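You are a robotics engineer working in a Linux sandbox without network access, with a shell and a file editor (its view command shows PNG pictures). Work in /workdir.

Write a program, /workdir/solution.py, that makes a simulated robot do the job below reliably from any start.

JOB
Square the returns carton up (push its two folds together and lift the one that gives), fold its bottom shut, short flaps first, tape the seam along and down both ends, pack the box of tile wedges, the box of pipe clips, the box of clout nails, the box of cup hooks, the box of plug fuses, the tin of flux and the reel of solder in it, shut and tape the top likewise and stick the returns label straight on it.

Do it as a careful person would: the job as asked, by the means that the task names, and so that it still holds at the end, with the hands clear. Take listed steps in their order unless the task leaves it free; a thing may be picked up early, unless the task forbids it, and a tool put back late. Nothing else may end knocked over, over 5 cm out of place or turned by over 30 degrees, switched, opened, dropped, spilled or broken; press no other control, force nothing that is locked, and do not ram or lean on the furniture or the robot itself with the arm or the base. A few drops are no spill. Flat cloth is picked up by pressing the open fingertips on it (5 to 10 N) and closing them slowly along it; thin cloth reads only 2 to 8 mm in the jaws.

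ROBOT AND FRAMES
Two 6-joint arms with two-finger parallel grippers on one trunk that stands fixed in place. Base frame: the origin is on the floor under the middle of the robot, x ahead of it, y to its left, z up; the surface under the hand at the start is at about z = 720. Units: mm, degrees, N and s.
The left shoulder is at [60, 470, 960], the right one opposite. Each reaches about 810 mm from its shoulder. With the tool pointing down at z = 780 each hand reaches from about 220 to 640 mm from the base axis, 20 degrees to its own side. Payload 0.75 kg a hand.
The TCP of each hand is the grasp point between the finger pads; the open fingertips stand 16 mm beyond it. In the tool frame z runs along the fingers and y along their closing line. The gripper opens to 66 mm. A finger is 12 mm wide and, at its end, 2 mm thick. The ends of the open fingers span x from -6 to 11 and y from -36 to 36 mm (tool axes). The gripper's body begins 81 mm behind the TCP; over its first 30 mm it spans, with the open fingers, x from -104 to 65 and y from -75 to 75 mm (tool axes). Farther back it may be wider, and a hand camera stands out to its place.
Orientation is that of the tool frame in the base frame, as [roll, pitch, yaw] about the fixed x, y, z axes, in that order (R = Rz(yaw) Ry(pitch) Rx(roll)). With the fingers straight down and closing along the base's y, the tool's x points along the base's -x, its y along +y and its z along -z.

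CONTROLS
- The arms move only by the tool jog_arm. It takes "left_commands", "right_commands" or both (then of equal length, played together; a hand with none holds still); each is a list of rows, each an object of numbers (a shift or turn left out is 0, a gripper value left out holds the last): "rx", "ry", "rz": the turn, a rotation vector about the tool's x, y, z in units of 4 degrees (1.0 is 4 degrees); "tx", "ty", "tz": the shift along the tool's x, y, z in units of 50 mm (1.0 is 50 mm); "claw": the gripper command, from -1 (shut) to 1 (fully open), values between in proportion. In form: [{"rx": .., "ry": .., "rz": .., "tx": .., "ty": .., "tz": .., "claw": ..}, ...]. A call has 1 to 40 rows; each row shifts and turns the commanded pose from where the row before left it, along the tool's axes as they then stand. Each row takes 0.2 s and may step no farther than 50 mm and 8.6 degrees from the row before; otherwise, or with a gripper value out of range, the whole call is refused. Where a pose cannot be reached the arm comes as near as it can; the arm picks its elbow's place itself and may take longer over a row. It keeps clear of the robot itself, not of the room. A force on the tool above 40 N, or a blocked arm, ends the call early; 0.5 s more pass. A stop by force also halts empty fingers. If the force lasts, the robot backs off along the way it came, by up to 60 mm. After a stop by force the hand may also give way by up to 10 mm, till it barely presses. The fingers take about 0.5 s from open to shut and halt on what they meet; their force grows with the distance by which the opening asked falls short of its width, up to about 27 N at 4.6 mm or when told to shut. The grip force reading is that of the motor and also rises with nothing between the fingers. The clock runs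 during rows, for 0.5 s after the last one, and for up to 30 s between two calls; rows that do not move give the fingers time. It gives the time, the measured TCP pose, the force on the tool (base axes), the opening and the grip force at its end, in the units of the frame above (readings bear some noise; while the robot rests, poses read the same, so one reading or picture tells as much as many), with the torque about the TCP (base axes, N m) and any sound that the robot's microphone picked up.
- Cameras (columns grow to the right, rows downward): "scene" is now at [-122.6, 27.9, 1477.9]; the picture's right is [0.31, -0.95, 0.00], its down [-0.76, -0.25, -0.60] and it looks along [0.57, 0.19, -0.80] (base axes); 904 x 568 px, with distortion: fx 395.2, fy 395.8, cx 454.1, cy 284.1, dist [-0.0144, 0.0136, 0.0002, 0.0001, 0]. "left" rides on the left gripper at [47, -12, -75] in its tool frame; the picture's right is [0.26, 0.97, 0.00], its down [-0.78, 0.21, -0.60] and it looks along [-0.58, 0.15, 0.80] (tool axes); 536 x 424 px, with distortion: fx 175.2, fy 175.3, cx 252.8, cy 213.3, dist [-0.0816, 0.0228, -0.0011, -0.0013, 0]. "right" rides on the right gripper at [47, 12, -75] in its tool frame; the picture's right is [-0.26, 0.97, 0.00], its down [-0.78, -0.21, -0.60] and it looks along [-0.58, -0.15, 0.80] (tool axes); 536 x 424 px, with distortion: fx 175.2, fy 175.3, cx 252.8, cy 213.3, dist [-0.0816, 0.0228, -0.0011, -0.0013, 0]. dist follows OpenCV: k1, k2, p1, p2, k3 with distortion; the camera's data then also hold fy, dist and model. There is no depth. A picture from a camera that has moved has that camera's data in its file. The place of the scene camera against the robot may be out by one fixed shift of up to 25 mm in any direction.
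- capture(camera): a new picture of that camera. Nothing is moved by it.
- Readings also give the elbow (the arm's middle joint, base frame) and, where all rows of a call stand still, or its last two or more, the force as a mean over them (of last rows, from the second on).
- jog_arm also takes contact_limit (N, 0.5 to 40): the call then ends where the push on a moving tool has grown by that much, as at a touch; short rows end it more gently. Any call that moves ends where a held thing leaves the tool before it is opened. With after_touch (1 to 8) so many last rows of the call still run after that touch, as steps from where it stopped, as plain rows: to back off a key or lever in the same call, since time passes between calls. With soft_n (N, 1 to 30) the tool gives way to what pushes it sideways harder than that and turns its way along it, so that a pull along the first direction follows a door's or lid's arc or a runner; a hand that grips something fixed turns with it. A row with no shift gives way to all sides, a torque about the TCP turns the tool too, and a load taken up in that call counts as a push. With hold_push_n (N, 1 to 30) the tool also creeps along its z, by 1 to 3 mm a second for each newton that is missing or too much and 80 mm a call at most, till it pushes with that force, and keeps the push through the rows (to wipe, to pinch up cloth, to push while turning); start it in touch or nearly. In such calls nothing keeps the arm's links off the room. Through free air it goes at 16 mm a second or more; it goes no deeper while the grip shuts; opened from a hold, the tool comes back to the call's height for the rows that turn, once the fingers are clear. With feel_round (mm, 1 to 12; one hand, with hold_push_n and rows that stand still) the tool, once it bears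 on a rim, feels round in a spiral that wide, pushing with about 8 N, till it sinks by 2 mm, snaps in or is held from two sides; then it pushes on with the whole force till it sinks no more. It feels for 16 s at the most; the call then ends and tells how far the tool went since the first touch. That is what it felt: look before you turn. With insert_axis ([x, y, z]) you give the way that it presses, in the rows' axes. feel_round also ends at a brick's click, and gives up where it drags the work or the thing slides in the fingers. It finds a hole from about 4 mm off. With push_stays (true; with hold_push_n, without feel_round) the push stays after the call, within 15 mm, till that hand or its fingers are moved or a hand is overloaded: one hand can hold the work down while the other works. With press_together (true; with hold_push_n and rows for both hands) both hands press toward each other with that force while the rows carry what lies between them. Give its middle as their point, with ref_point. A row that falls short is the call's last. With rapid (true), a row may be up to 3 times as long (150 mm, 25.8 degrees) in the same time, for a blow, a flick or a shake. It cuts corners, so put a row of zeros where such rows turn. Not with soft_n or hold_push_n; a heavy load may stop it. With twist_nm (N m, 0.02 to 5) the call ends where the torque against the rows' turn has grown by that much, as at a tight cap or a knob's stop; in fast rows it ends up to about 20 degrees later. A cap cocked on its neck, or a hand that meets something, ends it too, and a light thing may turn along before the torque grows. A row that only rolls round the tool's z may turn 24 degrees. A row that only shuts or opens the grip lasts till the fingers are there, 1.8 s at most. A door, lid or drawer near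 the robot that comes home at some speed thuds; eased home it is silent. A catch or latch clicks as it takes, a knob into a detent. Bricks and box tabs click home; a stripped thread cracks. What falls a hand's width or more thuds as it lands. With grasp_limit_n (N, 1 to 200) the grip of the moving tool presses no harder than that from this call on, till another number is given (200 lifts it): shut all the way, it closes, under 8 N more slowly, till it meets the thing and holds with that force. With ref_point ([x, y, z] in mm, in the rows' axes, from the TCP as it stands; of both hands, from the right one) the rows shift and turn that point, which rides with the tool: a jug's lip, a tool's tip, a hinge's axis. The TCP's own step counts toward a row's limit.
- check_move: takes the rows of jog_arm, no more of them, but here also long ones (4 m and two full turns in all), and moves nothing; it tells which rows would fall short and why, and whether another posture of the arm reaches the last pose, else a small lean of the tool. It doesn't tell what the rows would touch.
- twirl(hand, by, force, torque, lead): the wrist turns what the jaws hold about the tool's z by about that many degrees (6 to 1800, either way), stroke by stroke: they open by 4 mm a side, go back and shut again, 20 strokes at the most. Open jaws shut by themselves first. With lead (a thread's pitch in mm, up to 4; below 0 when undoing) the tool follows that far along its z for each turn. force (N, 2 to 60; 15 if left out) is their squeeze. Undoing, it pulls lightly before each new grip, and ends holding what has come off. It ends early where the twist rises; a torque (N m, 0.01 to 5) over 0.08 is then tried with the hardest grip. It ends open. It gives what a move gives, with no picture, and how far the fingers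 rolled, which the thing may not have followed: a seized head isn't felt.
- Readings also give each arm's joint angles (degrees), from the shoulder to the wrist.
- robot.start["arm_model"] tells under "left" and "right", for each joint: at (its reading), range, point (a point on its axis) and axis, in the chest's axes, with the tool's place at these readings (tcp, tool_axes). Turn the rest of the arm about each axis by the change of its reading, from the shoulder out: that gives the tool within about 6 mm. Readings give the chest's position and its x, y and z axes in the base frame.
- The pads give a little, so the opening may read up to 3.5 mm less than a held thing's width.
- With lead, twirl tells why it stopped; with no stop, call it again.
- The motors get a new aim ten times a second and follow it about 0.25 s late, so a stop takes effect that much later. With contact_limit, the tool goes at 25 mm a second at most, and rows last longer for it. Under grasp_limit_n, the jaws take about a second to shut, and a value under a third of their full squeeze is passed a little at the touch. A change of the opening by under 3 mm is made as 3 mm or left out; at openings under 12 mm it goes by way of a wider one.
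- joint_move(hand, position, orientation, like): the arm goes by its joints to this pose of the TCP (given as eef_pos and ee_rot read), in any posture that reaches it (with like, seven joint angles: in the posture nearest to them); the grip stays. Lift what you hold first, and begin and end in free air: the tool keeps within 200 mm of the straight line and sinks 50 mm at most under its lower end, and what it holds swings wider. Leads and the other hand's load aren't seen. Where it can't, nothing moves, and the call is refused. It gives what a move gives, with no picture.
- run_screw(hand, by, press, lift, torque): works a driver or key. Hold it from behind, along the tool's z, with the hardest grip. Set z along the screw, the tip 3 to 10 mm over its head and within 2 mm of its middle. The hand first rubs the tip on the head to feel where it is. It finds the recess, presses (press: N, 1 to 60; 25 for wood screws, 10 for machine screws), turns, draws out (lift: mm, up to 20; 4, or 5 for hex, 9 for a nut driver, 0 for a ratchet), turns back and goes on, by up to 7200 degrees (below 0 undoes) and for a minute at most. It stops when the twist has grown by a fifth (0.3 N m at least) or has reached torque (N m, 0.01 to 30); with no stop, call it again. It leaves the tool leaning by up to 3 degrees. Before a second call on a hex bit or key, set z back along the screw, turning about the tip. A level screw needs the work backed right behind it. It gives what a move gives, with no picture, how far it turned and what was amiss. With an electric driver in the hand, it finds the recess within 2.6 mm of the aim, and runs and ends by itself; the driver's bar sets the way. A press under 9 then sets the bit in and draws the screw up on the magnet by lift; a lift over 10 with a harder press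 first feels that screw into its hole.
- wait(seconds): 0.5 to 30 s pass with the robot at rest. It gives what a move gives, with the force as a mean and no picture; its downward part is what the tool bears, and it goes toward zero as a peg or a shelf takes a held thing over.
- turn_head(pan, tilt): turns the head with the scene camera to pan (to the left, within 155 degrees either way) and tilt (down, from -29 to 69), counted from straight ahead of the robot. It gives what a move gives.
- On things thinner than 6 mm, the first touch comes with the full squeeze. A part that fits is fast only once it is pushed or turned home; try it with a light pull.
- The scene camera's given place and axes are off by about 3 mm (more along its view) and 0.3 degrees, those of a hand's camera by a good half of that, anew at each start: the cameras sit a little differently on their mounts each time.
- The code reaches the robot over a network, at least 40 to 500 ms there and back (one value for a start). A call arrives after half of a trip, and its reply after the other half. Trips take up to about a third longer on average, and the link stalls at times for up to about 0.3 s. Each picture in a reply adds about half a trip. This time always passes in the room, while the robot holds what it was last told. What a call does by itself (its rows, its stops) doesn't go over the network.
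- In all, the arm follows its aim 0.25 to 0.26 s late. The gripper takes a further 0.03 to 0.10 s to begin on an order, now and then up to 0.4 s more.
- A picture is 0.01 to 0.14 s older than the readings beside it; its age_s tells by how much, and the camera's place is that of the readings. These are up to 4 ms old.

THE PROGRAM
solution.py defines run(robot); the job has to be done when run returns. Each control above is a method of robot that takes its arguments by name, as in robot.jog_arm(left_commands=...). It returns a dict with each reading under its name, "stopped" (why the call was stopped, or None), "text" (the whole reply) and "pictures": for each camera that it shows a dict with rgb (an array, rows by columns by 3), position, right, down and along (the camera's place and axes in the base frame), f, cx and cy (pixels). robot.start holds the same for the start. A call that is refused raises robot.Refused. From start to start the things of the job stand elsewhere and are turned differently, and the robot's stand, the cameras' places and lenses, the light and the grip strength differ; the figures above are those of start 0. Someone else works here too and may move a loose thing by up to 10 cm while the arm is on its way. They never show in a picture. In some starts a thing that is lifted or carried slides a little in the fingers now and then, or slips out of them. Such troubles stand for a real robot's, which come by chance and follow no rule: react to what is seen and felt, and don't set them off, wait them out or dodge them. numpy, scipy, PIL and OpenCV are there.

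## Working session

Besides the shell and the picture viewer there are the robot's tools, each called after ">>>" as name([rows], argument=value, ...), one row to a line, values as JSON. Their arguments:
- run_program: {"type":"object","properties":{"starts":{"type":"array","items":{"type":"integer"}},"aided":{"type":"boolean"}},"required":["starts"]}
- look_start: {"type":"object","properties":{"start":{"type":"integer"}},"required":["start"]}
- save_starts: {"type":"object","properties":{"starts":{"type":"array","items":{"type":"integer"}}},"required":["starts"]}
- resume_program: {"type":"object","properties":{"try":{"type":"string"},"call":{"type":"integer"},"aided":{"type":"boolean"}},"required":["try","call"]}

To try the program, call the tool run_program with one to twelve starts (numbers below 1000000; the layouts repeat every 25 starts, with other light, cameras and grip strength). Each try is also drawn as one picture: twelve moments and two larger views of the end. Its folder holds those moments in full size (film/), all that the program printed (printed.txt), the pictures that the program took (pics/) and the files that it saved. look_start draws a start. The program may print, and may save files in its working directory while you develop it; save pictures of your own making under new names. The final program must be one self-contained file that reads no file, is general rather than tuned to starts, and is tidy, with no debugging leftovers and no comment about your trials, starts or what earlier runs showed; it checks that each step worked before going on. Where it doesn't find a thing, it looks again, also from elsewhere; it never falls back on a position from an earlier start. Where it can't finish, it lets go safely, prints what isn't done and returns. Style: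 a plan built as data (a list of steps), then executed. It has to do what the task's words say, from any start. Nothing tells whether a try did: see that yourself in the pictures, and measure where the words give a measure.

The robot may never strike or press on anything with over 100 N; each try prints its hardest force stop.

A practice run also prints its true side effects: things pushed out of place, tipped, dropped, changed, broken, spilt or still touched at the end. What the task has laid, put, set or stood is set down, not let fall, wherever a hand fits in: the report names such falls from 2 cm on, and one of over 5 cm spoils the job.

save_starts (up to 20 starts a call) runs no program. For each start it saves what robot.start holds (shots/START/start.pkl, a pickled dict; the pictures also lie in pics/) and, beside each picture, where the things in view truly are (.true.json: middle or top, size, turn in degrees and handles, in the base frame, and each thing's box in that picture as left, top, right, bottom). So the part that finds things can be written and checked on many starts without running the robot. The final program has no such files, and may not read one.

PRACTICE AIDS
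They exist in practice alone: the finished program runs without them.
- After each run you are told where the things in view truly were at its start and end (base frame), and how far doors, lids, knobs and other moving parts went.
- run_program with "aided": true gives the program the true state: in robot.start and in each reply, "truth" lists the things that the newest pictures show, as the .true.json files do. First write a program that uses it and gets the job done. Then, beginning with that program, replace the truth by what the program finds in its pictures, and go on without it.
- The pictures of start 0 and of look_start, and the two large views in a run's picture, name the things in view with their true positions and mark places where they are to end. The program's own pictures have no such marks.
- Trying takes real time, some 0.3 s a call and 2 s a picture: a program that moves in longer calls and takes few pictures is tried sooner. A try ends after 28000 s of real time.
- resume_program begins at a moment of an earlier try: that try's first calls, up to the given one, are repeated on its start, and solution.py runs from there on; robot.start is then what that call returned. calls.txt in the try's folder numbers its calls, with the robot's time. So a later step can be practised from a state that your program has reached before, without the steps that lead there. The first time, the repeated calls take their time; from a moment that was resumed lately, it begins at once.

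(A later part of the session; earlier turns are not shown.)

```bash
cd /workdir; wc -l src/*.py; cat src/z_plan.py
```

```text
   208 src/a_geom.py
   264 src/b_motion.py
   198 src/c_sight.py
   279 src/d_space.py
   100 src/dev.py
    58 src/e_carton.py
    85 src/f_looks.py
   206 src/g_eyes.py
   281 src/h_bench.py
   346 src/i_wares.py
   280 src/j_tube.py
   268 src/k_flaps.py
   229 src/l_tape.py
   110 src/m_label.py
    96 src/z_plan.py
  3008 total


# ---------------------------------------------------------------- the plan

Step = namedtuple('Step', 'words act check tries', defaults=(5,))
PLAN = [
    Step('find the things', survey, check_survey, 3),
    Step('clear the working room', clear_table, check_cleared, 10),
    Step('lay the flat carton where it can open', lay_out, check_laid_out),
    Step('square the carton up', square, check_square),
    Step('stand it bottom up', stand, partial(check_site, number=0)),
    Step('fold the bottom shut', fold_bottom, check_flaps),
    Step('tape the bottom', tape, check_tape, 9),
    Step('turn the carton over', turn_over, partial(check_site, number=1)),
    *(Step(f'pack the {row[0]}', partial(pack, number=i), partial(check_packed, number=i), 8) for i, row in enumerate(WARES)),
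    Step('slide the carton clear of the robot', partial(keep_site, number=2), partial(check_site, number=2)),
    Step('fold the top shut', fold_top, check_flaps),
    Step('tape the top', tape, check_tape, 9),
    Step('stick the label on', stick_label, check_label),
    Step('press the label down', press_label, check_label_straight, 2),
    Step('leave the tape gun in its place', settle_gun, check_gun),
]


def back_out(bench, side):
    """Takes a hand out of touch: the gun straight up, anything else back the way it came."""
    arm = bench.arms[side]
    if arm.held and arm.width < arm.held.width - 8:
        arm.held.thing.near = arm.pose.p
        arm.load, arm.held = NO_LOAD, None
    if not arm.held and arm.load is not LABEL_LOAD and arm.opening == SHUT and arm.width > 1.5:
        bench.grip(**{side: min(arm.width + 16, OPEN)})
    apart = np.array([np.abs(q - arm.aim).sum() for q in arm.trail or [arm.aim]])
    trail = arm.trail[:1 + np.argmax(apart < apart.min() + 3)]
    if arm.load is GUN_LOAD:
        bench.move(10, right=arm.goal.shifted(max(0, 1000 - arm.goal.p[2], 40) * Z))
    elif len(trail) > 1:
        bench.follow(14, **{side: [Knot(q) for q in trail[::-1]]})


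def recover(bench):
    """Gets both hands free and empty after something has gone wrong."""
    for side in sorted(SIDES[::-1], key=lambda side: bench.arms[side].held is not None) * 3:
        with suppress(Trouble, bench.robot.Refused):
            back_out(bench, side)
            if bench.arms[side].held:
                put_back(bench, side)
            bench.rest(side)


def carry_out(bench, step):
    """Does a step and checks it, again if need be. Tells whether it worked."""
    for _ in range(step.tries):
        try:
            step.act(bench)
            step.check(bench)
            return True
        except (Trouble, bench.robot.Refused) as trouble:
            print(f'{step.words}: {trouble}')
            recover(bench)
    return False


def lower(bench, side):
    """Sets what a hand holds down on the nearest free spot of the table."""
    arm = bench.arms[side]
    thing, tool, home, width = arm.held
    for shift in sorted(family(range(-150, 151, 30), range(-150, 151, 30), (0,)), key=norm)[1:]:
        footprint = joined(*(ground(box, 5) for box in thing.blocks(home.shifted(shift))))
        inside = np.all((footprint.centres[:, :2] > bench.low) & (footprint.centres[:, :2] < bench.high))
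        if inside and gap_to_blocks(footprint, bench.obstacles()) > 0:
            arm.held = Held(thing, tool.shifted(shift), home.shifted(shift), width)
            with suppress(OutOfReach):
                return put_back(bench, side)


def give_up(bench):
    """Lets go of whatever a hand still has, low over where it came from, and takes the hands clear."""
    recover(bench)
    with suppress(Trouble, bench.robot.Refused):
        if bench.right.load is LABEL_LOAD:
            return_label(bench)
        for side, arm in bench.arms.items():
            if arm.held:
                lower(bench, side)
    recover(bench)


def run(robot):
    bench = Bench(robot)
    for number, step in enumerate(PLAN):
        if not carry_out(bench, step):
            give_up(bench)
            print('Not done:', '; '.join(later.words for later in PLAN[number:]))
            return
    print('The job is done.')
```

```bash
cd /workdir; cat src/b_motion.py; cat src/l_tape.py
```

```text
# ---------------------------------------------------------------- moving the arms

STIFFNESS = vec(75, 265, 227, 80, 150, 12)
# How far each joint rests from its aim: by its load, by friction and by friction under load; and the doubt in that.
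LAG = np.array([[0, 0.08, 0.04, 0.3, 0.15, 0], [0.12, 0.2, 0.1, 0.25, 0.2, 0.2], [0, 0.07, 0.09, 0, 0, 0]]).T
LAG_DOUBT = np.array([[0.01, 0.08, 0.06, 0.6, 0.5, 0.01], [0.08] * 6, [0.01, 0.03, 0.03, 0.01, 0.01, 0.01]]).T
OPEN, SHUT = 66.0, 0.0
NO_PUSH = np.zeros(3)
Way = namedtuple('Way', 'pose opening push', defaults=(None, NO_PUSH))
Knot = namedtuple('Knot', 'q opening push', defaults=(None, NO_PUSH))
Load = namedtuple('Load', 'balls weight centre point up')
NO_LOAD = Load(np.zeros((0, 4)), 0.0, np.zeros(3), TIP * Z, None)


def gravity_torques(side, q):
    k = links(side, q)
    fore = unit(k.wrist - k.elbow)
    masses = [(0.8, (SHOULDER[side] + k.elbow) / 2, 2), (0.45, k.elbow + 120 * fore, 3),
              (0.35, k.wrist - 40 * fore, 4), (0.8, k.wrist + 85 * k.tool.R[:, 2], 6)]
    origins = [SHOULDER[side], SHOULDER[side], k.elbow, k.wrist, k.wrist, k.wrist]
    out = np.zeros(6)
    for mass, at, joints in masses:
        for i in range(joints):
            arm, axis = at - origins[i], k.axes[i]
            out[i] += 9.81e-3 * mass * (arm[0] * axis[1] - arm[1] * axis[0])
    return out


def lag_terms(side, q, drag):
    weight = gravity_torques(side, q)
    return np.column_stack([weight, -drag, -drag * np.abs(weight)])


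def across(orders):
    """Joint aims of the arms (row, arm, joint), changed so that a wrist passes its straight posture in one pure step.

    Returns all but the first, each with the number of the row that it stems from."""
    orders[..., 4] = np.copysign(np.maximum(np.abs(orders[..., 4]), 2), orders[..., 4])
    out, stems = [], []
    for i, (a, b) in enumerate(zip(orders, orders[1:])):
        passing = a[:, 4] * b[:, 4] < 0
        for end in (a, b) if passing.any() else ():
            out.append((a + b) / 2)
            out[-1][passing, 4] = np.copysign(2, end[passing, 4])
        out.append(b)
        stems += [i] * (len(out) - len(stems))
    return list(zip(out, stems))


class Arm:
    """One arm: turns true tool poses into commands and readings into true poses."""

    def __init__(self, side):
        self.side = side
        self.zero, self.base, self.mount = np.zeros(6), np.zeros(3), np.zeros(6)
        self.sent = self.order = self.aim = self.q = None
        self.lag, self.rests, self.exact = LAG.copy(), [], False
        self.load, self.borne, self.held, self.trail = NO_LOAD, 0.0, None, []
        self.drag, self.push, self.opening = np.zeros(6), np.zeros(3), OPEN

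    def read(self, reply):
        side = self.side
        self.q = np.delete(reply[side + '_joint angles'], 2)
        self.raw = Pose(vec(*reply[side + '_eef_pos']), from_euler(reply[side + '_ee_rot']))
        self.force = vec(*reply[side + '_contact_force'])
        self.width, self.squeeze = reply[side + '_gripper_width'], reply[side + '_grasp_force']

    def restart(self):
        """Takes the measured pose for the commanded one, as the robot does after a stop."""
        self.sent, self.order, self.aim, self.exact = self.raw, self.q, self.q, False
        self.drag, self.push = np.zeros(6), np.zeros(3)

    def fall_short(self, before, after, text):
        """Works out what stays commanded when a row between two joint aims ends as a reply's text tells."""
        short = re.search(r'short by ([\d.]+)', text)
        length = norm(links(self.side, before).tool.p - links(self.side, after).tool.p) + 1e-6
        self.order = after + min(float(short.group(1)) / length if short else 0, 1) * (before - after)
        if short and abs(self.q[4]) < 5:
            self.order += (self.q[3] - self.order[3]) * vec(0, 0, 0, 1, 0, -1)
        self.sent = links(self.side, self.order).tool

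    def true_pose(self, q):
        return links(self.side, q + self.zero).tool.shifted(self.base)

    @property
    def pose(self):
        return self.true_pose(self.q)

    @property
    def goal(self):
        return self.true_pose(self.aim)

    @property
    def abandoned(self):
        """Whether the robot has dropped the commanded pose unannounced: the arm stands far off it with no force."""
        return abs(self.q[0] - self.order[0]) > 5 and norm(self.force) < 6

    def options(self, pose):
        return postures(self.side, pose.shifted(-self.base)) - self.zero

    def solve(self, pose, near):
        q = min(self.options(pose), key=lambda a: np.abs(a - near).sum())
        if margin(q) < 1:
            raise OutOfReach(f'the {self.side} hand cannot reach {pose.p.round()}')
        return q

    def learn(self):
        """Refits the joints' lag to where the arm has come to rest in free air."""
        if self.borne or abs(self.q[4]) < 12 or self.q[2] < 35 or np.abs(self.q - self.order).max() > 4:
            return
        self.rests.append((lag_terms(self.side, self.q, self.drag), self.q - self.order))
        terms, errors = map(np.array, zip(*self.rests))
        for i in range(6):
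            prior = (0.3 / LAG_DOUBT[i]) ** 2
            self.lag[i] = np.linalg.solve(terms[:, i].T @ terms[:, i] + np.diag(prior),
                                          terms[:, i].T @ errors[:, i] + prior * LAG[i])

    def head_for(self, knot):
        """The joint aims that make the soft joints stand at a knot while the tool bears its load and pushes."""
        self.drag = np.clip(self.drag + (knot.q - self.aim) / 0.4, -1, 1)
        self.aim, self.push = knot.q, knot.push
        self.borne += np.clip(self.load.weight - self.borne, -1.5, 1.5)
        R, lift = links(self.side, self.aim).tool.R, self.borne * Z
        torque = np.cross(R @ self.load.point, self.push) + np.cross(R @ self.load.centre, lift)
        give = np.degrees(jacobian(self.side, self.aim).T @ np.append(self.push + lift, torque) / 1000 / STIFFNESS)
        order = self.aim + give - (self.lag * lag_terms(self.side, self.aim, self.drag)).sum(1)
        order[2] = max(order[2], UPPER_BEND + 6)
        return np.clip(order, LIMITS[:, 0] + 0.5, LIMITS[:, 1] - 0.5)

    def row(self, order, opening):
        """The row for jog_arm that leads on to the given joint aims."""
        delta = self.sent.inverse() @ links(self.side, order).tool
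        turn = to_rotvec(delta.R)
        part = min(1, 49.5 / (norm(delta.p) + 1e-9), 8.55 / (norm(turn) + 1e-9))
        shift, turn = part * delta.p, part * turn
        self.sent, self.order = self.sent @ Pose(shift, from_rotvec(turn)), order
        row = dict(zip(('tx', 'ty', 'tz', 'rx', 'ry', 'rz'), [*(shift / 50).tolist(), *(turn / 4).tolist()]))
        if opening is not None:
            row['claw'], self.opening = claw(opening), opening
        return row


def slack(knots):
    """Knots that leave the jaws as they are and do not push."""
    return [Knot(knot.q) for knot in knots]


def moved(side, knots, shift):
    """Knots with the tool shifted a little."""
    def move(q):
        slopes = jacobian(side, q) * np.repeat((1, 200), 3)[:, None]
        return q + np.degrees(np.linalg.solve(slopes.T @ slopes + 100 * np.eye(6), shift @ slopes[:3]))

    return [knot._replace(q=move(knot.q)) for knot in knots]


def shortfalls(reply):
    """What a reply tells of rows that were out of reach, by hand."""
    return {key.split()[0]: text for key, text in reply.items() if 'out of reach' in key}


def claw(opening):
    return float(2 * opening / OPEN - 1)


class Rig:
    """The robot with both arms."""

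    def __init__(self, robot):
        self.robot = robot
        self.arms = {side: Arm(side) for side in SIDES}
        self.left, self.right = self.arms['left'], self.arms['right']
        self.head_shift, self.head_mount, self.whites, self.heard = np.zeros(3), np.zeros(6), {}, ''
        for arm in self.arms.values():
            arm.read(robot.start)
            arm.restart()

    def call(self, control, **arguments):
        reply = getattr(self.robot, control)(**arguments)
        if 'left_eef_pos' in reply:
            for arm in self.arms.values():
                arm.read(reply)
                arm.exact &= arm.side not in shortfalls(reply)
        self.heard += reply.get('heard') or ''
        if reply.get('stopped') or not shortfalls(reply) and any(arm.abandoned for arm in self.arms.values()):
            for arm in self.arms.values():
                arm.restart()
            raise Trouble(reply.get('stopped') or 'an arm was blocked after its last row')
        return reply

    def move(self, step=30, turn=6, **ways):
        """Takes one or both hands straight to a pose or Way each."""
        ways = {side: way if isinstance(way, Way) else Way(way) for side, way in ways.items()}
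        count = max(max(norm(way.pose.p - self.arms[side].goal.p) / 25, way.pose.angle_to(self.arms[side].goal) / 8, 1)
                    for side, way in ways.items())
        knots = {}
        for side, way in ways.items():
            arm = self.arms[side]
            knots[side] = [Knot(arm.aim)]
            for f in np.linspace(0, 1, math.ceil(count) + 1)[1:]:
                q = arm.solve(arm.goal.toward(way.pose, f), knots[side][-1].q)
                knots[side].append(Knot(q, way.opening, arm.push + f * (way.push - arm.push)))
        self.follow(step, turn, **{side: run[1:] for side, run in knots.items()})

    def follow(self, step=30, turn=6, **knots):
        """Takes one or both arms through Knots, side by side, at most step mm and turn degrees in a row."""
        rows = {side: [] for side in knots}
        last = {side: Knot(self.arms[side].aim, None, self.arms[side].push) for side in knots}
        for pair in zip(*knots.values()):
            target = dict(zip(knots, pair))
            count = max(self.rows_needed(side, last[side], knot, step, turn) for side, knot in target.items())
            for side, (q, opening, push) in target.items():
                rows[side] += [Knot(last[side].q + f * (q - last[side].q), opening,
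                                    last[side].push + f * (push - last[side].push)) for f in np.arange(1, count + 1) / count]
            last = target
        self.play(rows)

    @staticmethod
    def rows_needed(side, a, b, step, turn):
        poses = [links(side, q).tool for q in np.linspace(a.q, b.q, 5)]
        pace = max(max(norm(u.p - v.p) / step, u.angle_to(v) / turn) for u, v in zip(poses, poses[1:]))
        return math.ceil(max(4 * pace, np.abs(b.q - a.q).max() / 8, norm(b.push - a.push) / 5, 1) - 0.05)

    def play(self, knots, tries=3):
        """Sends one row for each knot. An arm that sticks at its straight wrist is bent through it from where it is."""
        arms = [self.arms[side] for side in knots]
        for arm in arms:
            arm.trail += [knot.q for knot in knots[arm.side]]
        orders = [[arm.order] + [arm.head_for(knot) for knot in knots[arm.side]] for arm in arms]
        rows = across(np.array(orders).swapaxes(0, 1))
        while rows:
            passed = [[arm.order for arm in arms]] + [order for order, _ in rows[:40]]
            reply = self.call('jog_arm', **{arm.side + '_commands': [arm.row(order[i], knots[arm.side][stem].opening)
                                                                    for order, stem in rows[:40]] for i, arm in enumerate(arms)})
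            short = shortfalls(reply)
            if not short:
                rows = rows[40:]
                continue
            number, tries = min(int(re.search(r'\d+', text).group()) for text in short.values()), tries - 1
            for arm, before, after in zip(arms, passed[number - 1], passed[number]):
                arm.fall_short(before, after, short.get(arm.side, ''))
            if not tries or any(abs(self.arms[side].q[4]) > 5 for side in short):
                for arm in arms:
                    arm.aim, arm.push = arm.q, NO_PUSH
                raise Trouble('an arm fell short at ' + ' and '.join(short.values()))
            through = np.array([arm.order for arm in arms])
            through[:, 4] = passed[number][:, 4]
            rows = [(through, rows[number - 1][1])] + rows[number - 1:]

    def pin(self, side):
        """Tells the robot an arm's present aim outright, so that it is known exactly again."""
        arm = self.arms[side]
        pose = links(side, arm.order).tool
        self.call('joint_move', hand=side, position=pose.p.tolist(), orientation=to_euler(pose.R),
                  like=np.insert(arm.order, 2, 0).tolist())
        arm.sent, arm.exact = pose, True

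    def grip(self, **openings):
        """Sets the jaws' openings while the hands stay as they are."""
        self.call('jog_arm', **{side + '_commands': [{'claw': claw(opening)}] for side, opening in openings.items()})
        for side, opening in openings.items():
            self.arms[side].opening = opening



# ---------------------------------------------------------------- taping

def gun_grip(lean):
    """The tool in the gun's axes. Lifted, the gun sinks till its handle bears on the hand."""
    return tips_at((60, 0, 7), rot_y(-lean) @ DOWN)


ROLLER, GUN_HOLD = vec(235.3, -33.5, GUN_LIFT), gun_grip(36)
GUN_BALLS = np.array([[u, 0, 0, 17] for u in range(-50, 80, 20)]
                     + [[133 + 29 * c, 25 + 29 * s, 0, 25] for c, s in map(cos_sin, range(0, 360, 30))]
                     + [[u, v, w, 12] for u, v in ((190, -15), (205, -15), (235, -33)) for w in (-17, 0, 17)], float)
GUN_LOAD = Load(np.column_stack([GUN_HOLD.local(GUN_BALLS[:, :3] + GUN_LIFT * Z), GUN_BALLS[:, 3]]), 4.5,
                GUN_HOLD.local((130, 10, GUN_LIFT)), GUN_HOLD.local(ROLLER), GUN_HOLD.R.T @ Z)
# The knots of the tape's way at which the roller meets the far wall, holds the flaps and meets the near wall.
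ON_FAR_WALL, HOLDING, ON_NEAR_WALL = 2, 22, 44


def roller_station(carton, blocks, x, z, slopes, like=None, push=(0, 0), facing=(0, 0), sway=(0,)):
    """The gun with its roller on the seam's line, z above the top, and its nose down by one of some slopes.

    The roller lies flat on the card, which keeps it in line, and a little askew about the way that the card faces."""
    slopes, rolls, yaws = family(slopes, sway, sway).T
    skew = from_rotvec(-5 * vec(facing[0], 0, facing[1]))
    R = skew @ np.array([rot_z(yaw) @ rot_x(roll) @ rot_y(-slope) @ frame(Y, x=-X) for slope, roll, yaw in zip(slopes, rolls, yaws)])
    cost = (np.abs(rolls) + np.abs(yaws)) / 6 + (np.abs(slopes - like) / 20 if like else 0)
    return Station(carton.pose @ Pose(vec(x, 0, carton.top + z) - R @ ROLLER, R) @ GUN_HOLD, SHUT,
                   carton.pose.R @ vec(push[0], 0, push[1]), blocks, [carton.body()], cost)


def tape_stations(carton, blocks):
    """Up the far wall, along the top, down the near wall, and there the blade tipped into the tape.

    The wrist has to pass its straight posture, which it does with the roller just off the top's far end."""
    at, steep, sloping, flat = partial(roller_station, carton, blocks), range(70, 96, 5), range(42, 83, 4), range(14, 71, 4)
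    start, end = (46, 54) if carton.top == BOTTOM_UP else (43, 48)
    way = [at(-136 - gap, -start, steep[2:], 88, (force, 0)) for gap, force in ((25, 0), (8, 0), (0, 6))]
    way += [at(-136, -down, steep[2:], 85, (6, 0)) for down in (30, 15, 5)]
    way += [at(-124 - 12 * c, 12 * s, steep, 80, (3, -2 * s), (-c * s, s)) for c, s in map(cos_sin, (0, 30, 60, 90))]
    way += [at(-114, 12, steep, 75, (1.5, -5), (0, 1))] + [at(-114, 21, sloping, 55, sway=range(-8, 9, 4))] * 7
    way += [at(x, 12, sloping, 60, (1.5, -min(9, (x + 132) / 4.5)), (0, 1)) for x in range(-114, 127, 12)]
    way += [at(x, z, flat, like, push, cos_sin(facing)) for x, z, like, push, facing in (
        (136, 12, 50, (2, -4), 90), (148, 10, 40, (3, -1), 70), (150, 5, 30, (2, -1), 45), (150, -2, 16, (2, -2), 20),
        (141, -12, 16, (0, -3), 0), (137, -16, 16, (-7, -3), 0), (137, -32, 16, (-7, -3), 0), (137, -end, 16, (-7, -3), 0),
        (137, -end, 26, (-7, -2), 0), (137, -end, 34, (-7, -2), 0))]
    for slope in (42, 50, 56, 61):
        c, s = cos_sin(slope)
        way.append(at(125 + max(12, 24.5 * s - 11 * c), -end, (slope,), None, (-5, 0), ((61 - slope) / 25, 0)))
    return way + [at(x, z, (58,)) for x, z in ((145, -end), (178, -end), (180, 40))]


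def straddle_stations(carton, blocks):
    """The open left jaws press both long flaps shut, far enough from the near end to keep the carton from tipping.

    They leave sideways, from under the right hand."""
    leans, yaws, rolls = family(range(30, 61, 10), range(-30, 1, 10), (0, 180)).T
    R = carton.pose.R @ np.array([rot_z(yaw) @ rot_y(lean) @ DOWN @ rot_z(roll) for lean, yaw, roll in zip(leans, yaws, rolls)])
    way = [(62, 0, up, force) for up, force in ((80, 0), (44, 2), (20, 14), (3, 14), (3, 0))]
    way += [(72, -15, 12, 0), (95, -50, 26, 0), (117, -80, 50, 0)]
    return [Station(tips_at(carton.pose @ (x, y, carton.top + up), R), OPEN, -force * Z, blocks, carton.walls(), np.abs(yaws) / 60)
            for x, y, up, force in way]


def steady_stations(carton, blocks):
    """The shut left fingertips hold the carton down beside the seam."""
    leans, yaws, rolls = family((30, 45, 60), range(-120, -29, 30), (0, 180)).T
    R = carton.pose.R @ np.array([rot_z(yaw) @ rot_y(lean) @ DOWN @ rot_z(roll) for lean, yaw, roll in zip(leans, yaws, rolls)])
    return [Station(tips_at(carton.pose @ (-20, -68, carton.top + up), R), SHUT, -force * Z, blocks, carton.walls(),
                    np.abs(leans - 50) / 40 + np.abs(yaws + 90) / 60) for up, force in ((65, 0), (8, 0), (3, 14))]


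def take_gun(bench):
    """Just above the handle the hand sees too little of the gun to place it, so it looks from farther off first."""
    gun, arm = bench.gun, bench.right
    gun.pose = bench.confirm(gun, bench.peek('right', gun.pose @ gun.middle, Z / 2))
    heights = (70, 50, 30, 15, 0)
    down = bench.plan('right', [swivelled(gun.pose @ gun_grip(34), up * Z, 50, bench.things(gun)) for up in heights])
    bench.reach_for(down)
    seen = bench.sight(gun, [bench.capture('right')], size=150)
    along, across, _ = gun.pose.local(seen.pose @ (60 * X)) - 60 * X
    if seen.merit < 0.3 or abs(along) > 28 or abs(across) > 9:
        raise Trouble('the tape gun is not where it was')
    bench.tread([down], 1, None, 12)
    if arm.pose.p[2] < arm.goal.p[2] + 14:
        bench.grip(right=SHUT)
    if not 16 < arm.width < 27:
        raise Trouble('the grip has missed the tape gun')
    arm.load, arm.held = GUN_LOAD, Held(gun, bench.gun_home @ GUN_HOLD, bench.gun_home, arm.width)
    gun.pose = None
    lift = [moved('right', [Knot(knot.q)], up * (RISE - Z))[0] for knot, up in zip(down.knots, heights)]
    bench.follow(12, right=lift[::-1])


def roller_miss(bench, axis):
    """How far along an axis the roller is beyond where it should be."""
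    return (bench.right.pose @ GUN_LOAD.point - bench.right.goal @ GUN_LOAD.point) @ axis


def gun_offset(view, arm):
    """How far to the side of where it should be the roller is, going by the roll in a picture of the upright gun."""
    offsets = np.arange(-50, 51)
    samples = Samples(view, arm.pose @ GUN_HOLD.inverse() @ family(offsets + GUN_LIFT, (-29,), range(115, 150, 2))[:, ::-1])
    tints = np.clip(samples.red - samples.blue, 0.5, 1.1).reshape(len(offsets), -1).mean(1)
    bands = np.convolve(tints, np.ones(49) / 49, 'same')
    if bands.max() < 0.95:
        raise Trouble('the tape gun does not sit in the hand as it should')
    return 1.3 * np.average(offsets, weights=np.maximum(bands - bands.max() + 0.04, 0))


def bear(bench, knots, axis):
    """Goes on along an axis till the roller bears there as hard as the first knot asks. Returns the knots shifted by that."""
    for _ in range(3):
        miss = roller_miss(bench, axis)
        if abs(miss) < 3:
            break
        knots = moved('right', knots, 0.8 * np.clip(miss, -8, 10) * axis)
        bench.follow(5, 3, right=knots[:1])
        if miss < 0:
            break
    return knots


def start_tape(bench, run):
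    """Lays the tape up the far wall and on to the top. Returns the rest of the way.

    The gun gives in the jaws, the more the weaker their grip, so the hand goes on till the tape is heard to take."""
    seam, across, _ = bench.carton.pose.R.T
    knots = moved('right', run.knots, -(gun_offset(bench.capture('scene'), bench.right) + roller_miss(bench, across)) * across)
    inward, shift, bench.heard = seam + 0.17 * Z, 0, ''
    bench.follow(5, 3, right=knots[1:ON_FAR_WALL + 1])
    while 'rip' not in bench.heard and shift < 110 - 2.5 * bench.right.squeeze:
        shift += 6
        bench.follow(5, 3, right=moved('right', [knots[ON_FAR_WALL]], shift * inward))
    shifts = [shift + more for more in (5, 9, 12, 12)] + [share * (shift + 12) for share in (0.9, 0.7, 0.5, 0.3, 0.15)]
    climb = [moved('right', [knot], by * inward)[0] for knot, by in zip(knots[ON_FAR_WALL:], shifts)]
    bench.follow(5, 3, right=climb + knots[ON_FAR_WALL + len(climb):HOLDING + 1])
    if 'rip' not in bench.heard or roller_miss(bench, seam) < -12:
        raise Trouble('the tape has not come on to the top')
    return knots[HOLDING:]


def roll_down(bench, knot):
    """Runs the roller down a wall to a knot. Where it sticks, it is urged on harder."""
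    for force in (0, 3, 6, 9):
        bench.follow(5, 3, right=[knot._replace(push=knot.push - force * Z)])
        if roller_miss(bench, Z) < 6:
            return


def end_tape(bench, knots):
    """Lays the tape along the top and down the near wall, and cuts it."""
    seam, wall = bench.carton.pose.R[:, 0], ON_NEAR_WALL - HOLDING
    bench.follow(6, 3, right=knots[1:wall + 1])
    knots = knots[wall:]
    for _ in range(2):
        knots = bear(bench, knots, -seam)[1:]
        roll_down(bench, knots[0])
    bench.follow(5, 3, right=knots[1:])


def tape(bench):
    carton = bench.carton
    keep_site(bench, 0 if carton.top == BOTTOM_UP else 2, bench.gun)
    blocks = bench.things(bench.gun)
    run = bench.plan('right', tape_stations(carton, blocks), turn=11, beside=[None], load=GUN_LOAD)
    first, holding, second = (bench.swept('right', run.knots[a:b], GUN_LOAD)
                              for a, b in ((0, HOLDING + 1), (HOLDING, HOLDING + 1), (HOLDING, None)))
    press = bench.plan('left', straddle_stations(carton, blocks), want=35, beside=[None, None, None, first, holding])
    steady = bench.plan('left', steady_stations(carton, blocks), beside=[second])
    folds = dict(carton.folds)
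    bench.reach_for(press)
    bench.tread([press], 1, 4, 8)
    carton.folds.update(dict.fromkeys(LONG, 90))
    try:
        take_gun(bench)
        bench.reach_for(run)
        knots = start_tape(bench, run)
    finally:
        carton.folds = folds
    bench.tread([press], 4, None, 12)
    bench.grip(left=SHUT)
    bench.approach(steady, [*blocks, carton.body()])
    bench.tread([steady], 1, None, 8)
    end_tape(bench, knots)
    bench.retreat(steady)
    bench.rest('left')
    put_back(bench, 'right')


def tape_cover(view, carton, points):
    """The share of some points on the seam's line at which the picture is more orange than to both sides of them."""
    def tint(offsets):
        samples = Samples(view, carton.pose @ (points[:, None] + np.array(offsets)[:, None] * Y + carton.top * Z))
        return np.median(samples.red - samples.blue, 1)

    return np.mean(tint(range(-12, 13, 4)) > np.maximum(tint(range(-66, -37, 4)), tint(range(38, 67, 4))) + 0.1)


def check_tape(bench):
    carton, view = bench.carton, bench.look()
    carton.folds.update(dict.fromkeys(LONG, 90))
    bench.follow_carton(view)
    if tape_cover(view, carton, family(range(-114, 115, 4), (0,), (0,))) < 0.95:
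        carton.folds.update(dict.fromkeys(LONG, SPRUNG))
        raise Trouble('the tape does not cover the seam')
    behind = bench.peek('right', carton.pose @ (-HALF_LENGTH, 0, carton.top - 30), -carton.pose.R[:, 0])
    for end, picture, x in (('near', view, HALF_LENGTH + 2), ('far', behind, -HALF_LENGTH - 2)):
        if tape_cover(picture, carton, family((x,), (0,), range(-38, -11, 2))) < 0.8:
            raise Trouble(f'the tape does not run down the {end} end')


def gun_misplaced(bench):
    """Whether the gun is seen to lie off its place, from above and from close by."""
    gun, view = bench.gun, bench.review(bench.gun)
    bench.find(gun, [view, *bench.look_at(gun.pose @ gun.middle)])
    return norm(gun.pose @ gun.middle - bench.gun_home @ gun.middle) > 28 or gun.pose.angle_to(bench.gun_home) > 16


def settle_gun(bench):
    """Sets the gun in its place once more if it has come to lie off it."""
    if gun_misplaced(bench):
        take_gun(bench)
        put_back(bench, 'right')


def check_gun(bench):
    if gun_misplaced(bench):
        raise Trouble('the tape gun is not back in its place')
```

```bash
cd /workdir; cat src/h_bench.py; cat src/m_label.py
```

```text
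# ---------------------------------------------------------------- the things on the table

class Thing:
    """A thing on the table: its looks, the boxes that it fills, the hand on its side and where to search for it."""

    def __init__(self, name, parts, boxes, side, area, yaws):
        self.name, self.parts, self.boxes, self.side, self.area, self.yaws = name, parts, boxes, side, area, yaws
        self.middle = np.concatenate([part.points for part in parts]).mean(0)
        self.pose = self.near = None

    def lose(self):
        """Forgets the pose, but not the whereabouts."""
        if self.pose:
            self.pose, self.near = None, self.pose.p

    def blocks(self, pose=None):
        return [block(pose or self.pose, low, high) for low, high in self.boxes]


class Ware(Thing):
    """One of the things to pack. Its pose lies under its middle, with x along its length.

    Its reach is how far from the shoulder an arm can still lift it."""

    def __init__(self, name, size, looks, paint, reach=750):
        self.size, self.round, self.reach = vec(*size), looks is not box_parts, reach
        self.slot, self.shifted = None, False
        half = self.size / 2 * (0.9 if self.round else 1)
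        super().__init__(name, looks(size, paint), [((-half[0], -half[1], 0), (half[0], half[1], size[2]))], 'left',
                         ((170, -340), (780, 520)), range(0, 180, 15))
        self.grip, self.opening = max(size[2] - 20, 9), min(size[1] + 16, OPEN)


WARES = [('box of tile wedges', (75, 50, 36), box_parts, 'yellow'), ('box of pipe clips', (75, 48, 34), box_parts, 'blue'),
         ('box of clout nails', (70, 45, 32), box_parts, 'orange', 635), ('box of cup hooks', (70, 45, 28), box_parts, 'green'),
         ('box of plug fuses', (60, 40, 22), box_parts, 'purple'), ('tin of flux', (52, 52, 34), tin_parts, 'red'),
         ('reel of solder', (52, 52, 28), reel_parts, 'sooty')]
REST = vec(0, -20, 112, 0, 88, 0)
HAND_CAMERA = vec(47, 0, -75)
ALL_OVER = ((250, 300), (250, 120), (520, 300), (540, 60), (540, -160), (280, -300))
LEAFLET_LEAN = 30
TRUNK = block(WORLD, (-300, -560, 830), (150, 560, 960))


class Bench(Pilot):
    """The robot and what it has seen on its table."""

    def __init__(self, robot):
        super().__init__(robot)
        self.wares = [Ware(*row) for row in WARES]
        self.gun = Thing('tape gun', GUN_PARTS, [((-60, -12, 0), (80, 12, 45)), ((76, -30, 0), (188, 80, 56)),
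                                                 ((180, -48, 0), (249, 10, 56))],
                         'right', ((140, -700), (640, -160)), range(-48, 49, 6))
        self.label = Thing('returns label', LABEL_PARTS, [((-26, -60, 0), (84, 60, 76)), ((-57, -40, 60), (-26, 40, 76))],
                           'right', ((400, -620), (820, -60)), range(-54, 55, 6))
        self.carton = self.reserved = self.gun_home = self.label_grip = None
        self.low, self.high = vec(175, -900), vec(700, 900)
        self.unexplored = [block(WORLD, (175, -900, TABLE), (900, 900, 815)), block(WORLD, (690, -600, TABLE), (900, 600, 1020))]
        self.leaflet, self.chance = [], np.random.default_rng(0)

    def loose(self, but=None):
        """The wares that lie on the table."""
        return [ware for ware in self.wares if ware.pose and ware.slot is None and ware is not but]

    def fixtures(self, but=None):
        known = [thing for thing in (self.gun, self.label) if thing.pose and thing is not but]
        return self.unexplored + self.leaflet + [box for thing in known for box in thing.blocks()]

    def things(self, but=None):
        return self.fixtures(but) + [box for ware in self.loose(but) for box in ware.blocks()]

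    def obstacles(self, but=None):
        return self.things(but) + ([self.carton.hull()] if self.carton else [])

    def reach_for(self, *paths):
        for path in paths:
            self.approach(path, self.obstacles())

    def rest(self, *sides):
        for side in sides or SIDES:
            arm = self.arms[side]
            self.travel(side, REST, self.obstacles())
            if not arm.load.weight and (not arm.exact or norm(arm.pose.p - arm.goal.p) > 12):
                self.pin(side)

    def capture(self, camera):
        return View(self, camera, self.call('capture', camera=camera)['pictures'][camera])

    def look(self):
        """A picture of the table with the arms out of the way."""
        self.rest()
        return self.capture('scene')

    def peek(self, side, point, toward=None, along=np.zeros(3)):
        """A picture of a point from a hand camera near it: if need be from a given side, and rather along an axis."""
        poses, costs = [], []
        for bearing, slope in family(range(0, 360, 30), (35, 55, 80)):
            back = rot_z(bearing) @ rot_y(-slope) @ X
            hidden = screens(self.carton.hull(), point + 230 * back, point + 25 * back)
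            if back @ toward > 0.45 if toward is not None else not hidden:
                turns = [frame(-back, x=X + 0.01) @ rot_z(roll) @ rot_y(45) for roll in range(0, 360, 30)]
                poses += [Pose(point + 230 * back - R @ HAND_CAMERA, R) for R in turns]
                costs += [-10 * min(abs(back @ along), 0.55)] * len(turns)
        if not poses:
            raise OutOfReach(f'the carton hides {point.round()}')
        station = Station(stack(poses), OPEN, NO_PUSH, self.obstacles() + [TOP, TRUNK], (), np.array(costs))
        self.reach_for(self.plan(side, [station], want=30))
        return self.capture(side)

    def look_at(self, *spots, axes=None):
        """Pictures of spots on the table, each from the nearer hand that can get there.

        They are taken roughly along the x of some axes, or else from a new side each time."""
        views = []
        for x, y, *_ in spots:
            along = rot_z(self.chance.uniform(0, 360)) @ X if axes is None else axes @ rot_z(self.chance.uniform(-25, 25)) @ X
            for side in SIDES if y > 0 else SIDES[::-1]:
                with suppress(OutOfReach):
                    views.append(self.peek(side, vec(x, y, TABLE + 20), along=along))
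                    self.rest(side)
                    break
        return views

    def sight(self, thing, views, pose=None, slack=6, size=110):
        """How a thing suits the best of some pictures, near a pose or else near where it was last seen."""
        pose = pose or thing.pose
        neighbours = [ware.blocks()[0] for ware in self.loose(thing) if norm(ware.pose.p - pose.p) < 130]
        views = [view.behind(self.carton.hull(), *neighbours) for view in views]
        return fit(lambda: thing.parts, best_views(views, pose @ thing.middle, 4), pose, slack=slack, size=size, leash=30)

    def leads(self, thing, views, near):
        """How a thing suits some pictures at the spots where it may lie, the best first; only near a place, if one is given.

        The first picture is the scene camera's. It is also searched alone, since less is hidden in it."""
        area = thing.area if near is None else (near[:2] - 135, near[:2] + 135)
        views, taken, fits = [view.behind(self.carton.hull()) for view in views], self.obstacles()[len(self.unexplored):], []
        for some in [views[:1], views][:len(views)]:
            poses = [pose for pose in search(thing.parts, some, *area, thing.yaws, 20)
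                     if gap_to_blocks(Balls((pose @ thing.middle)[None], np.zeros(1)), taken) > 12]
            fits += [self.sight(thing, views, pose, slack=12, size=70) for pose in poses[:8]
                     if all(norm(pose.p - f.pose.p) > 8 for f in fits)]
        return sorted((f for f in fits if f.seen > 0.25 and f.merit > 0.4), key=lambda f: (not sure(f), -f.merit - f.proof))

    def find(self, thing, views):
        """Finds a thing in some pictures, or else in further ones: of its whereabouts and at last of the whole table.

        A lead that leaves a doubt, or that only one picture shows, is looked at from close by."""
        thing.lose()
        views, near = list(views), thing.near
        for spots, around in [((), near), *[((near,), near)] * (near is not None), (ALL_OVER, None)]:
            views += self.look_at(*spots)
            for lead in self.leads(thing, views, around)[:2]:
                close = [] if sure(lead) and len(views) > 1 else self.look_at(lead.pose @ thing.middle, axes=lead.pose.R)
                views += close
                for seen in (self.sight(thing, some, lead.pose) for some in (views, close) if some):
                    if sure(seen):
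                        thing.pose = seen.pose
                        return
        raise Trouble(f'the {thing.name} is nowhere to be seen')

    def review(self, *things):
        """Looks whether the carton and some things, or else all unpacked wares, are still where they were."""
        view = self.look()
        self.follow_carton(view)
        things = things or [ware for ware in self.wares if ware.slot is None]
        for thing in things:
            seen = thing.pose and self.sight(thing, [view])
            if seen and seen.seen > 0.6 and seen.quality < POOR:
                thing.lose()
            elif seen and seen.seen > 0.6 and norm(seen.pose.p - thing.pose.p) > 6:
                thing.pose = seen.pose
        for thing in things:
            if not thing.pose:
                self.find(thing, [view])
        return view

    def confirm(self, thing, view):
        """The pose at which a picture from close by shows a thing. It has to be about the known one."""
        seen = self.sight(thing, [view], size=150)
        if seen.quality < POOR or norm(seen.pose.p - thing.pose.p) > 25:
            thing.lose()
            raise Trouble(f'the {thing.name} is not where it was')
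        return seen.pose

    def sight_carton(self, view, pose=None, shape=()):
        """How the carton suits a picture. Where a shape tells the long flaps' folds, they are fitted too."""
        carton = self.carton
        if isinstance(carton, Tube):
            return fit(tube_parts, [view], pose or carton.pose, (carton.angle,), size=260)
        return fit(lambda *folds: carton_parts(carton.top, {**carton.folds, **dict(zip(LONG, folds))}), [view],
                   pose or carton.pose, shape, size=260)

    def follow_carton(self, view):
        """Updates the carton from a picture; it may have been shifted."""
        carton = self.carton
        seen = self.sight_carton(view)
        if seen.quality < 0.72 or norm(seen.pose.p - carton.pose.p) > 20:
            tries = [self.sight_carton(view, carton.pose @ slid(*shift, 0)) for shift in family((-60, 60), (-60, 60))]
            seen = max([seen, *tries], key=lambda f: f.weight)
        if seen.quality < 0.6:
            raise Trouble('the carton does not look as it should')
        carton.pose = seen.pose
        if isinstance(carton, Tube):
            carton.angle = max(abs(seen.shape[0]), 2)


# ---------------------------------------------------------------- getting ready

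SURVEY = np.array([[25, -10, 145, 70, 45, 15], [-5, -15, 150, 100, 30, -110], [55, 25, 120, 75, -65, -45],
                   [30, -10, 130, 160, 35, 40], [35, 40, 55, 165, -85, 150], [20, 0, 100, 50, 55, 140],
                   [70, 10, 125, -80, 80, 120], [65, 10, 130, -80, 40, 0], [70, 20, 115, -60, 95, -40],
                   [40, 15, 60, -5, 95, 10], [10, 45, 70, 85, 90, -30], [5, -5, 110, -50, 35, -60]], float)


def survey(bench):
    """Calibrates arms and cameras on pictures from many postures, and finds every thing in them."""
    bench.call('turn_head', pan=-5, tilt=52)
    views = [bench.look()]
    for side in SIDES:
        for q in SURVEY:
            bench.travel(side, q, bench.obstacles())
            views.append(bench.capture(side))
        bench.rest(side)
    matches = find_matches(views)
    if calibrate(bench, views, matches) < 500:
        raise Trouble('the pictures have too little in common')
    for camera in ('scene', *SIDES):
        bench.whites[camera] = table_colour([view for view in views if view.camera == camera])
    views[0] = bench.look()
    bench.carton = Tube(search(tube_parts(2), views[:1], (220, -240), (560, 160), range(-40, 41, 5), 1)[0], 2)
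    bench.follow_carton(views[0])
    for thing in (bench.label, bench.gun, *bench.wares):
        bench.find(thing, views)
        if thing is bench.label:
            note_leaflet(bench, triangulated(views, matches))
    level(bench, views)
    take_stock(bench)


def note_leaflet(bench, spots):
    """The leaflet leans at the back, left of the label. Spots on its face tell where."""
    x, _, z = spots[np.all(np.abs(spots - (800, 100, 880)) < (240, 200, 100), axis=1)].T
    if len(x) < 30:
        raise Trouble('the back of the table does not show')
    foot = np.median(x - (z - TABLE) * math.tan(math.radians(LEAFLET_LEAN)))
    face = Pose(vec(foot - 10, 0, TABLE), rot_y(LEAFLET_LEAN))
    bench.leaflet, bench.high = [block(face, (0, bench.label.pose.p[1] + 90, 0), (200, 600, 330))], vec(foot - 15, 900)


def take_stock(bench):
    """Notes the gun's place, and how far the things show the table to reach."""
    bench.unexplored, bench.gun_home = [], bench.gun.pose
    spread = np.concatenate([corners(box) for box in bench.obstacles()[len(bench.leaflet):]])[:, :2]
    bench.low, bench.high[1] = spread.min(0), spread[:, 1].max()


def level(bench, views):
    """Corrects the heights of arms and cameras, so that the wares are seen to stand on the table."""
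    close = [view for view in views if view.camera == 'left']
    lift = np.median([fit(lambda up, parts=ware.parts: [part._replace(points=part.points + up * Z) for part in parts],
                          best_views(close, ware.pose @ ware.middle, 7), ware.pose, (0,), slack=6, size=110).shape[0]
                      for ware in bench.wares])
    for shift in (bench.left.base, bench.right.base, bench.head_shift):
        shift[2] -= np.clip(lift, -8, 8)
    for view in views:
        view.place()
    for thing in (bench.label, bench.gun, *bench.wares):
        thing.pose = bench.sight(thing, [view for view in views if view.camera != other(thing.side)], slack=4).pose


def check_survey(bench):
    bench.review(bench.label, bench.gun, *bench.wares)


def work_sites(bench):
    """Where the carton stands to have its bottom shut, to be packed and to have its top shut."""
    x = bench.low[0] + 125
    packing = on_table(max(x, 345), np.interp(x, (345, 420), (-25, 20)), np.interp(x, (345, 420), (160, 150)))
    return on_table(max(x, 389), -62, 163), packing, on_table(max(x, 412), -55, 152)


# ---------------------------------------------------------------- the label

LABEL_ROW = 44.0
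LABEL_LOAD = Load(np.column_stack([family((-28, 0, 28), (-15, 15), (40, 75, 105)), np.full(18, 12)]), 0.05, TIP * Z, TIP * Z, None)
STUCK_LABEL = [Part('card', plate(134, 80, 0)), Part(None, plate(122, 82, 0)), Part('pale', plate(112, 74, 0)),
               Part(None, plate(96, 60, 0))]


def pinch_station(pose, point, tilt, opening, avoid=(), touch=()):
    """Jaws that close upward and point along a pose's x, down by a tilt; either finger may be on top."""
    R = np.array([frame(rot_y(tilt) @ X, x=s * Y) for s in (1, -1)])
    return Station(pose @ tips_at(point, R), opening, NO_PUSH, avoid, touch)


def peel_stations(bench):
    """In at the label's free end, and up and back with it."""
    pose, blocks = bench.label.pose.shifted((LABEL_LIFT + 4) * Z), bench.obstacles(bench.label)
    way = [(-100, 55, 24), (-97, 0, 24), (-67, 0, 24), (-43, 0, 24), (-43, 10, SHUT), (-43, 25, SHUT), (-53, 50, SHUT),
           (-63, 90, SHUT), (-93, 120, SHUT)]
    return [pinch_station(pose, (x, 0, z), 30, opening, blocks) for x, z, opening in way]


def laying_stations(carton):
    """The label's hanging end touches down first; the rest is swung down after it, and the jaws draw off."""
    pose = carton.pose @ Pose(vec(0, LABEL_ROW, carton.top), rot_z(180))
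    way = [(-27, 90, 20, SHUT), (-27, 60, 20, SHUT)]
    way += [(57 - 98 * cos_sin(angle)[0], 3 + 98 * cos_sin(angle)[1], tilt, SHUT)
            for angle, tilt in ((30, 20), (22, 20), (15, 22), (8, 25), (2, 28))]
    way += [(-41, 10, 28, 12), (-55, 10, 28, 12), (-75, 14, 28, 12), (-85, 40, 28, 12)]
    return [pinch_station(pose, (x, 0, z), tilt, opening, (), [carton.body()]) for x, z, tilt, opening in way]


def way_to_label(bench):
    """The right hand's path to peel the label, turned so that it can lay it too; None if the carton is in the way."""
    stations = peel_stations(bench)
    rates = bench.rate('right', stations) + bench.rate('right', laying_stations(bench.carton))
    bench.label_grip = [rates.argmin()]
    path = rates.min() < math.inf and bench.plan('right', picked(stations, bench.label_grip))
    return path if path and gap_to_blocks(bench.swept('right', path.knots), [bench.carton.hull()]) > 8 else None


def peel_label(bench):
    bench.review(bench.label)
    for _ in range(2):
        if not way_to_label(bench):
            slide(bench, bench.carton.pose.shifted((0, 30, 0)) @ turned(rot_z(5)))
            bench.review(bench.label)
    bench.reach_for(way_to_label(bench) or bench.plan('right', picked(peel_stations(bench), bench.label_grip)))
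    bench.label.pose = bench.confirm(bench.label, bench.capture('right'))
    peel = bench.plan('right', picked(peel_stations(bench), bench.label_grip), stay=True)
    bench.tread([peel], 0, 2, 12)
    bench.tread([peel], 2, 4, 6)
    bench.grip(right=SHUT)
    bench.tread([peel], 4, None, 5)
    bench.right.load = LABEL_LOAD


def stick_label(bench):
    arm = bench.right
    if arm.load is LABEL_LOAD:
        bench.follow_carton(bench.look())
    else:
        peel_label(bench)
    path = bench.plan('right', picked(laying_stations(bench.carton), bench.label_grip), load=NO_LOAD)
    bench.reach_for(path)
    arm.load = NO_LOAD
    bench.tread([path], 1, 7, 5)
    bench.grip(right=12)
    bench.tread([path], 7, None, 5)


def return_label(bench):
    """Leaves the label on its backing."""
    path = bench.plan('right', picked(peel_stations(bench)[::-1], bench.label_grip), load=NO_LOAD)
    bench.reach_for(path)
    bench.right.load = NO_LOAD
    bench.tread([path], 1, None, 6)


def stuck_label(bench):
    """How a label on the carton's top suits a picture."""
    carton, view = bench.carton, bench.look()
    bench.follow_carton(view)
    spots = [carton.pose @ Pose(vec(x, LABEL_ROW - 4, carton.top), np.eye(3)) for x in (0, -30, 30)]
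    return max((fit(lambda: STUCK_LABEL, [view], spot, slack=8) for spot in spots), key=lambda f: f.quality)


def check_label(bench):
    if stuck_label(bench).quality < 0:
        raise Trouble('no label shows on the carton')


def press_label(bench):
    """Dabs the label down; wiping would drag the carton."""
    label, carton = stuck_label(bench).pose, bench.carton
    R = np.array([carton.pose.R @ rot_z(yaw) @ rot_y(lean) @ DOWN for yaw, lean in family(range(0, 360, 30), (0, 10, 20))])
    spots = [(-44, 20), (-44, -20), (-8, -20), (-8, 20), (22, 20), (22, -20), (46, -20), (46, 20)]
    way = [(*spots[0], 45, 0)] + [(*spot, up, force) for spot in spots for up, force in ((14, 0), (2, 6), (14, 0))]
    path = bench.plan('right', [Station(tips_at(label @ (x, y, up), R), SHUT, -force * Z, (), [carton.body()])
                                for x, y, up, force in way + [(*spots[-1], 45, 0)]])
    bench.reach_for(path)
    bench.tread([path], 1, None, 6)


def check_label_straight(bench):
    seen = stuck_label(bench)
    if seen.quality < 0 or abs(wrap(yaw_of(seen.pose) - yaw_of(bench.carton.pose), 180)) > 8:
        raise Trouble('the label does not lie straight on the carton')
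```

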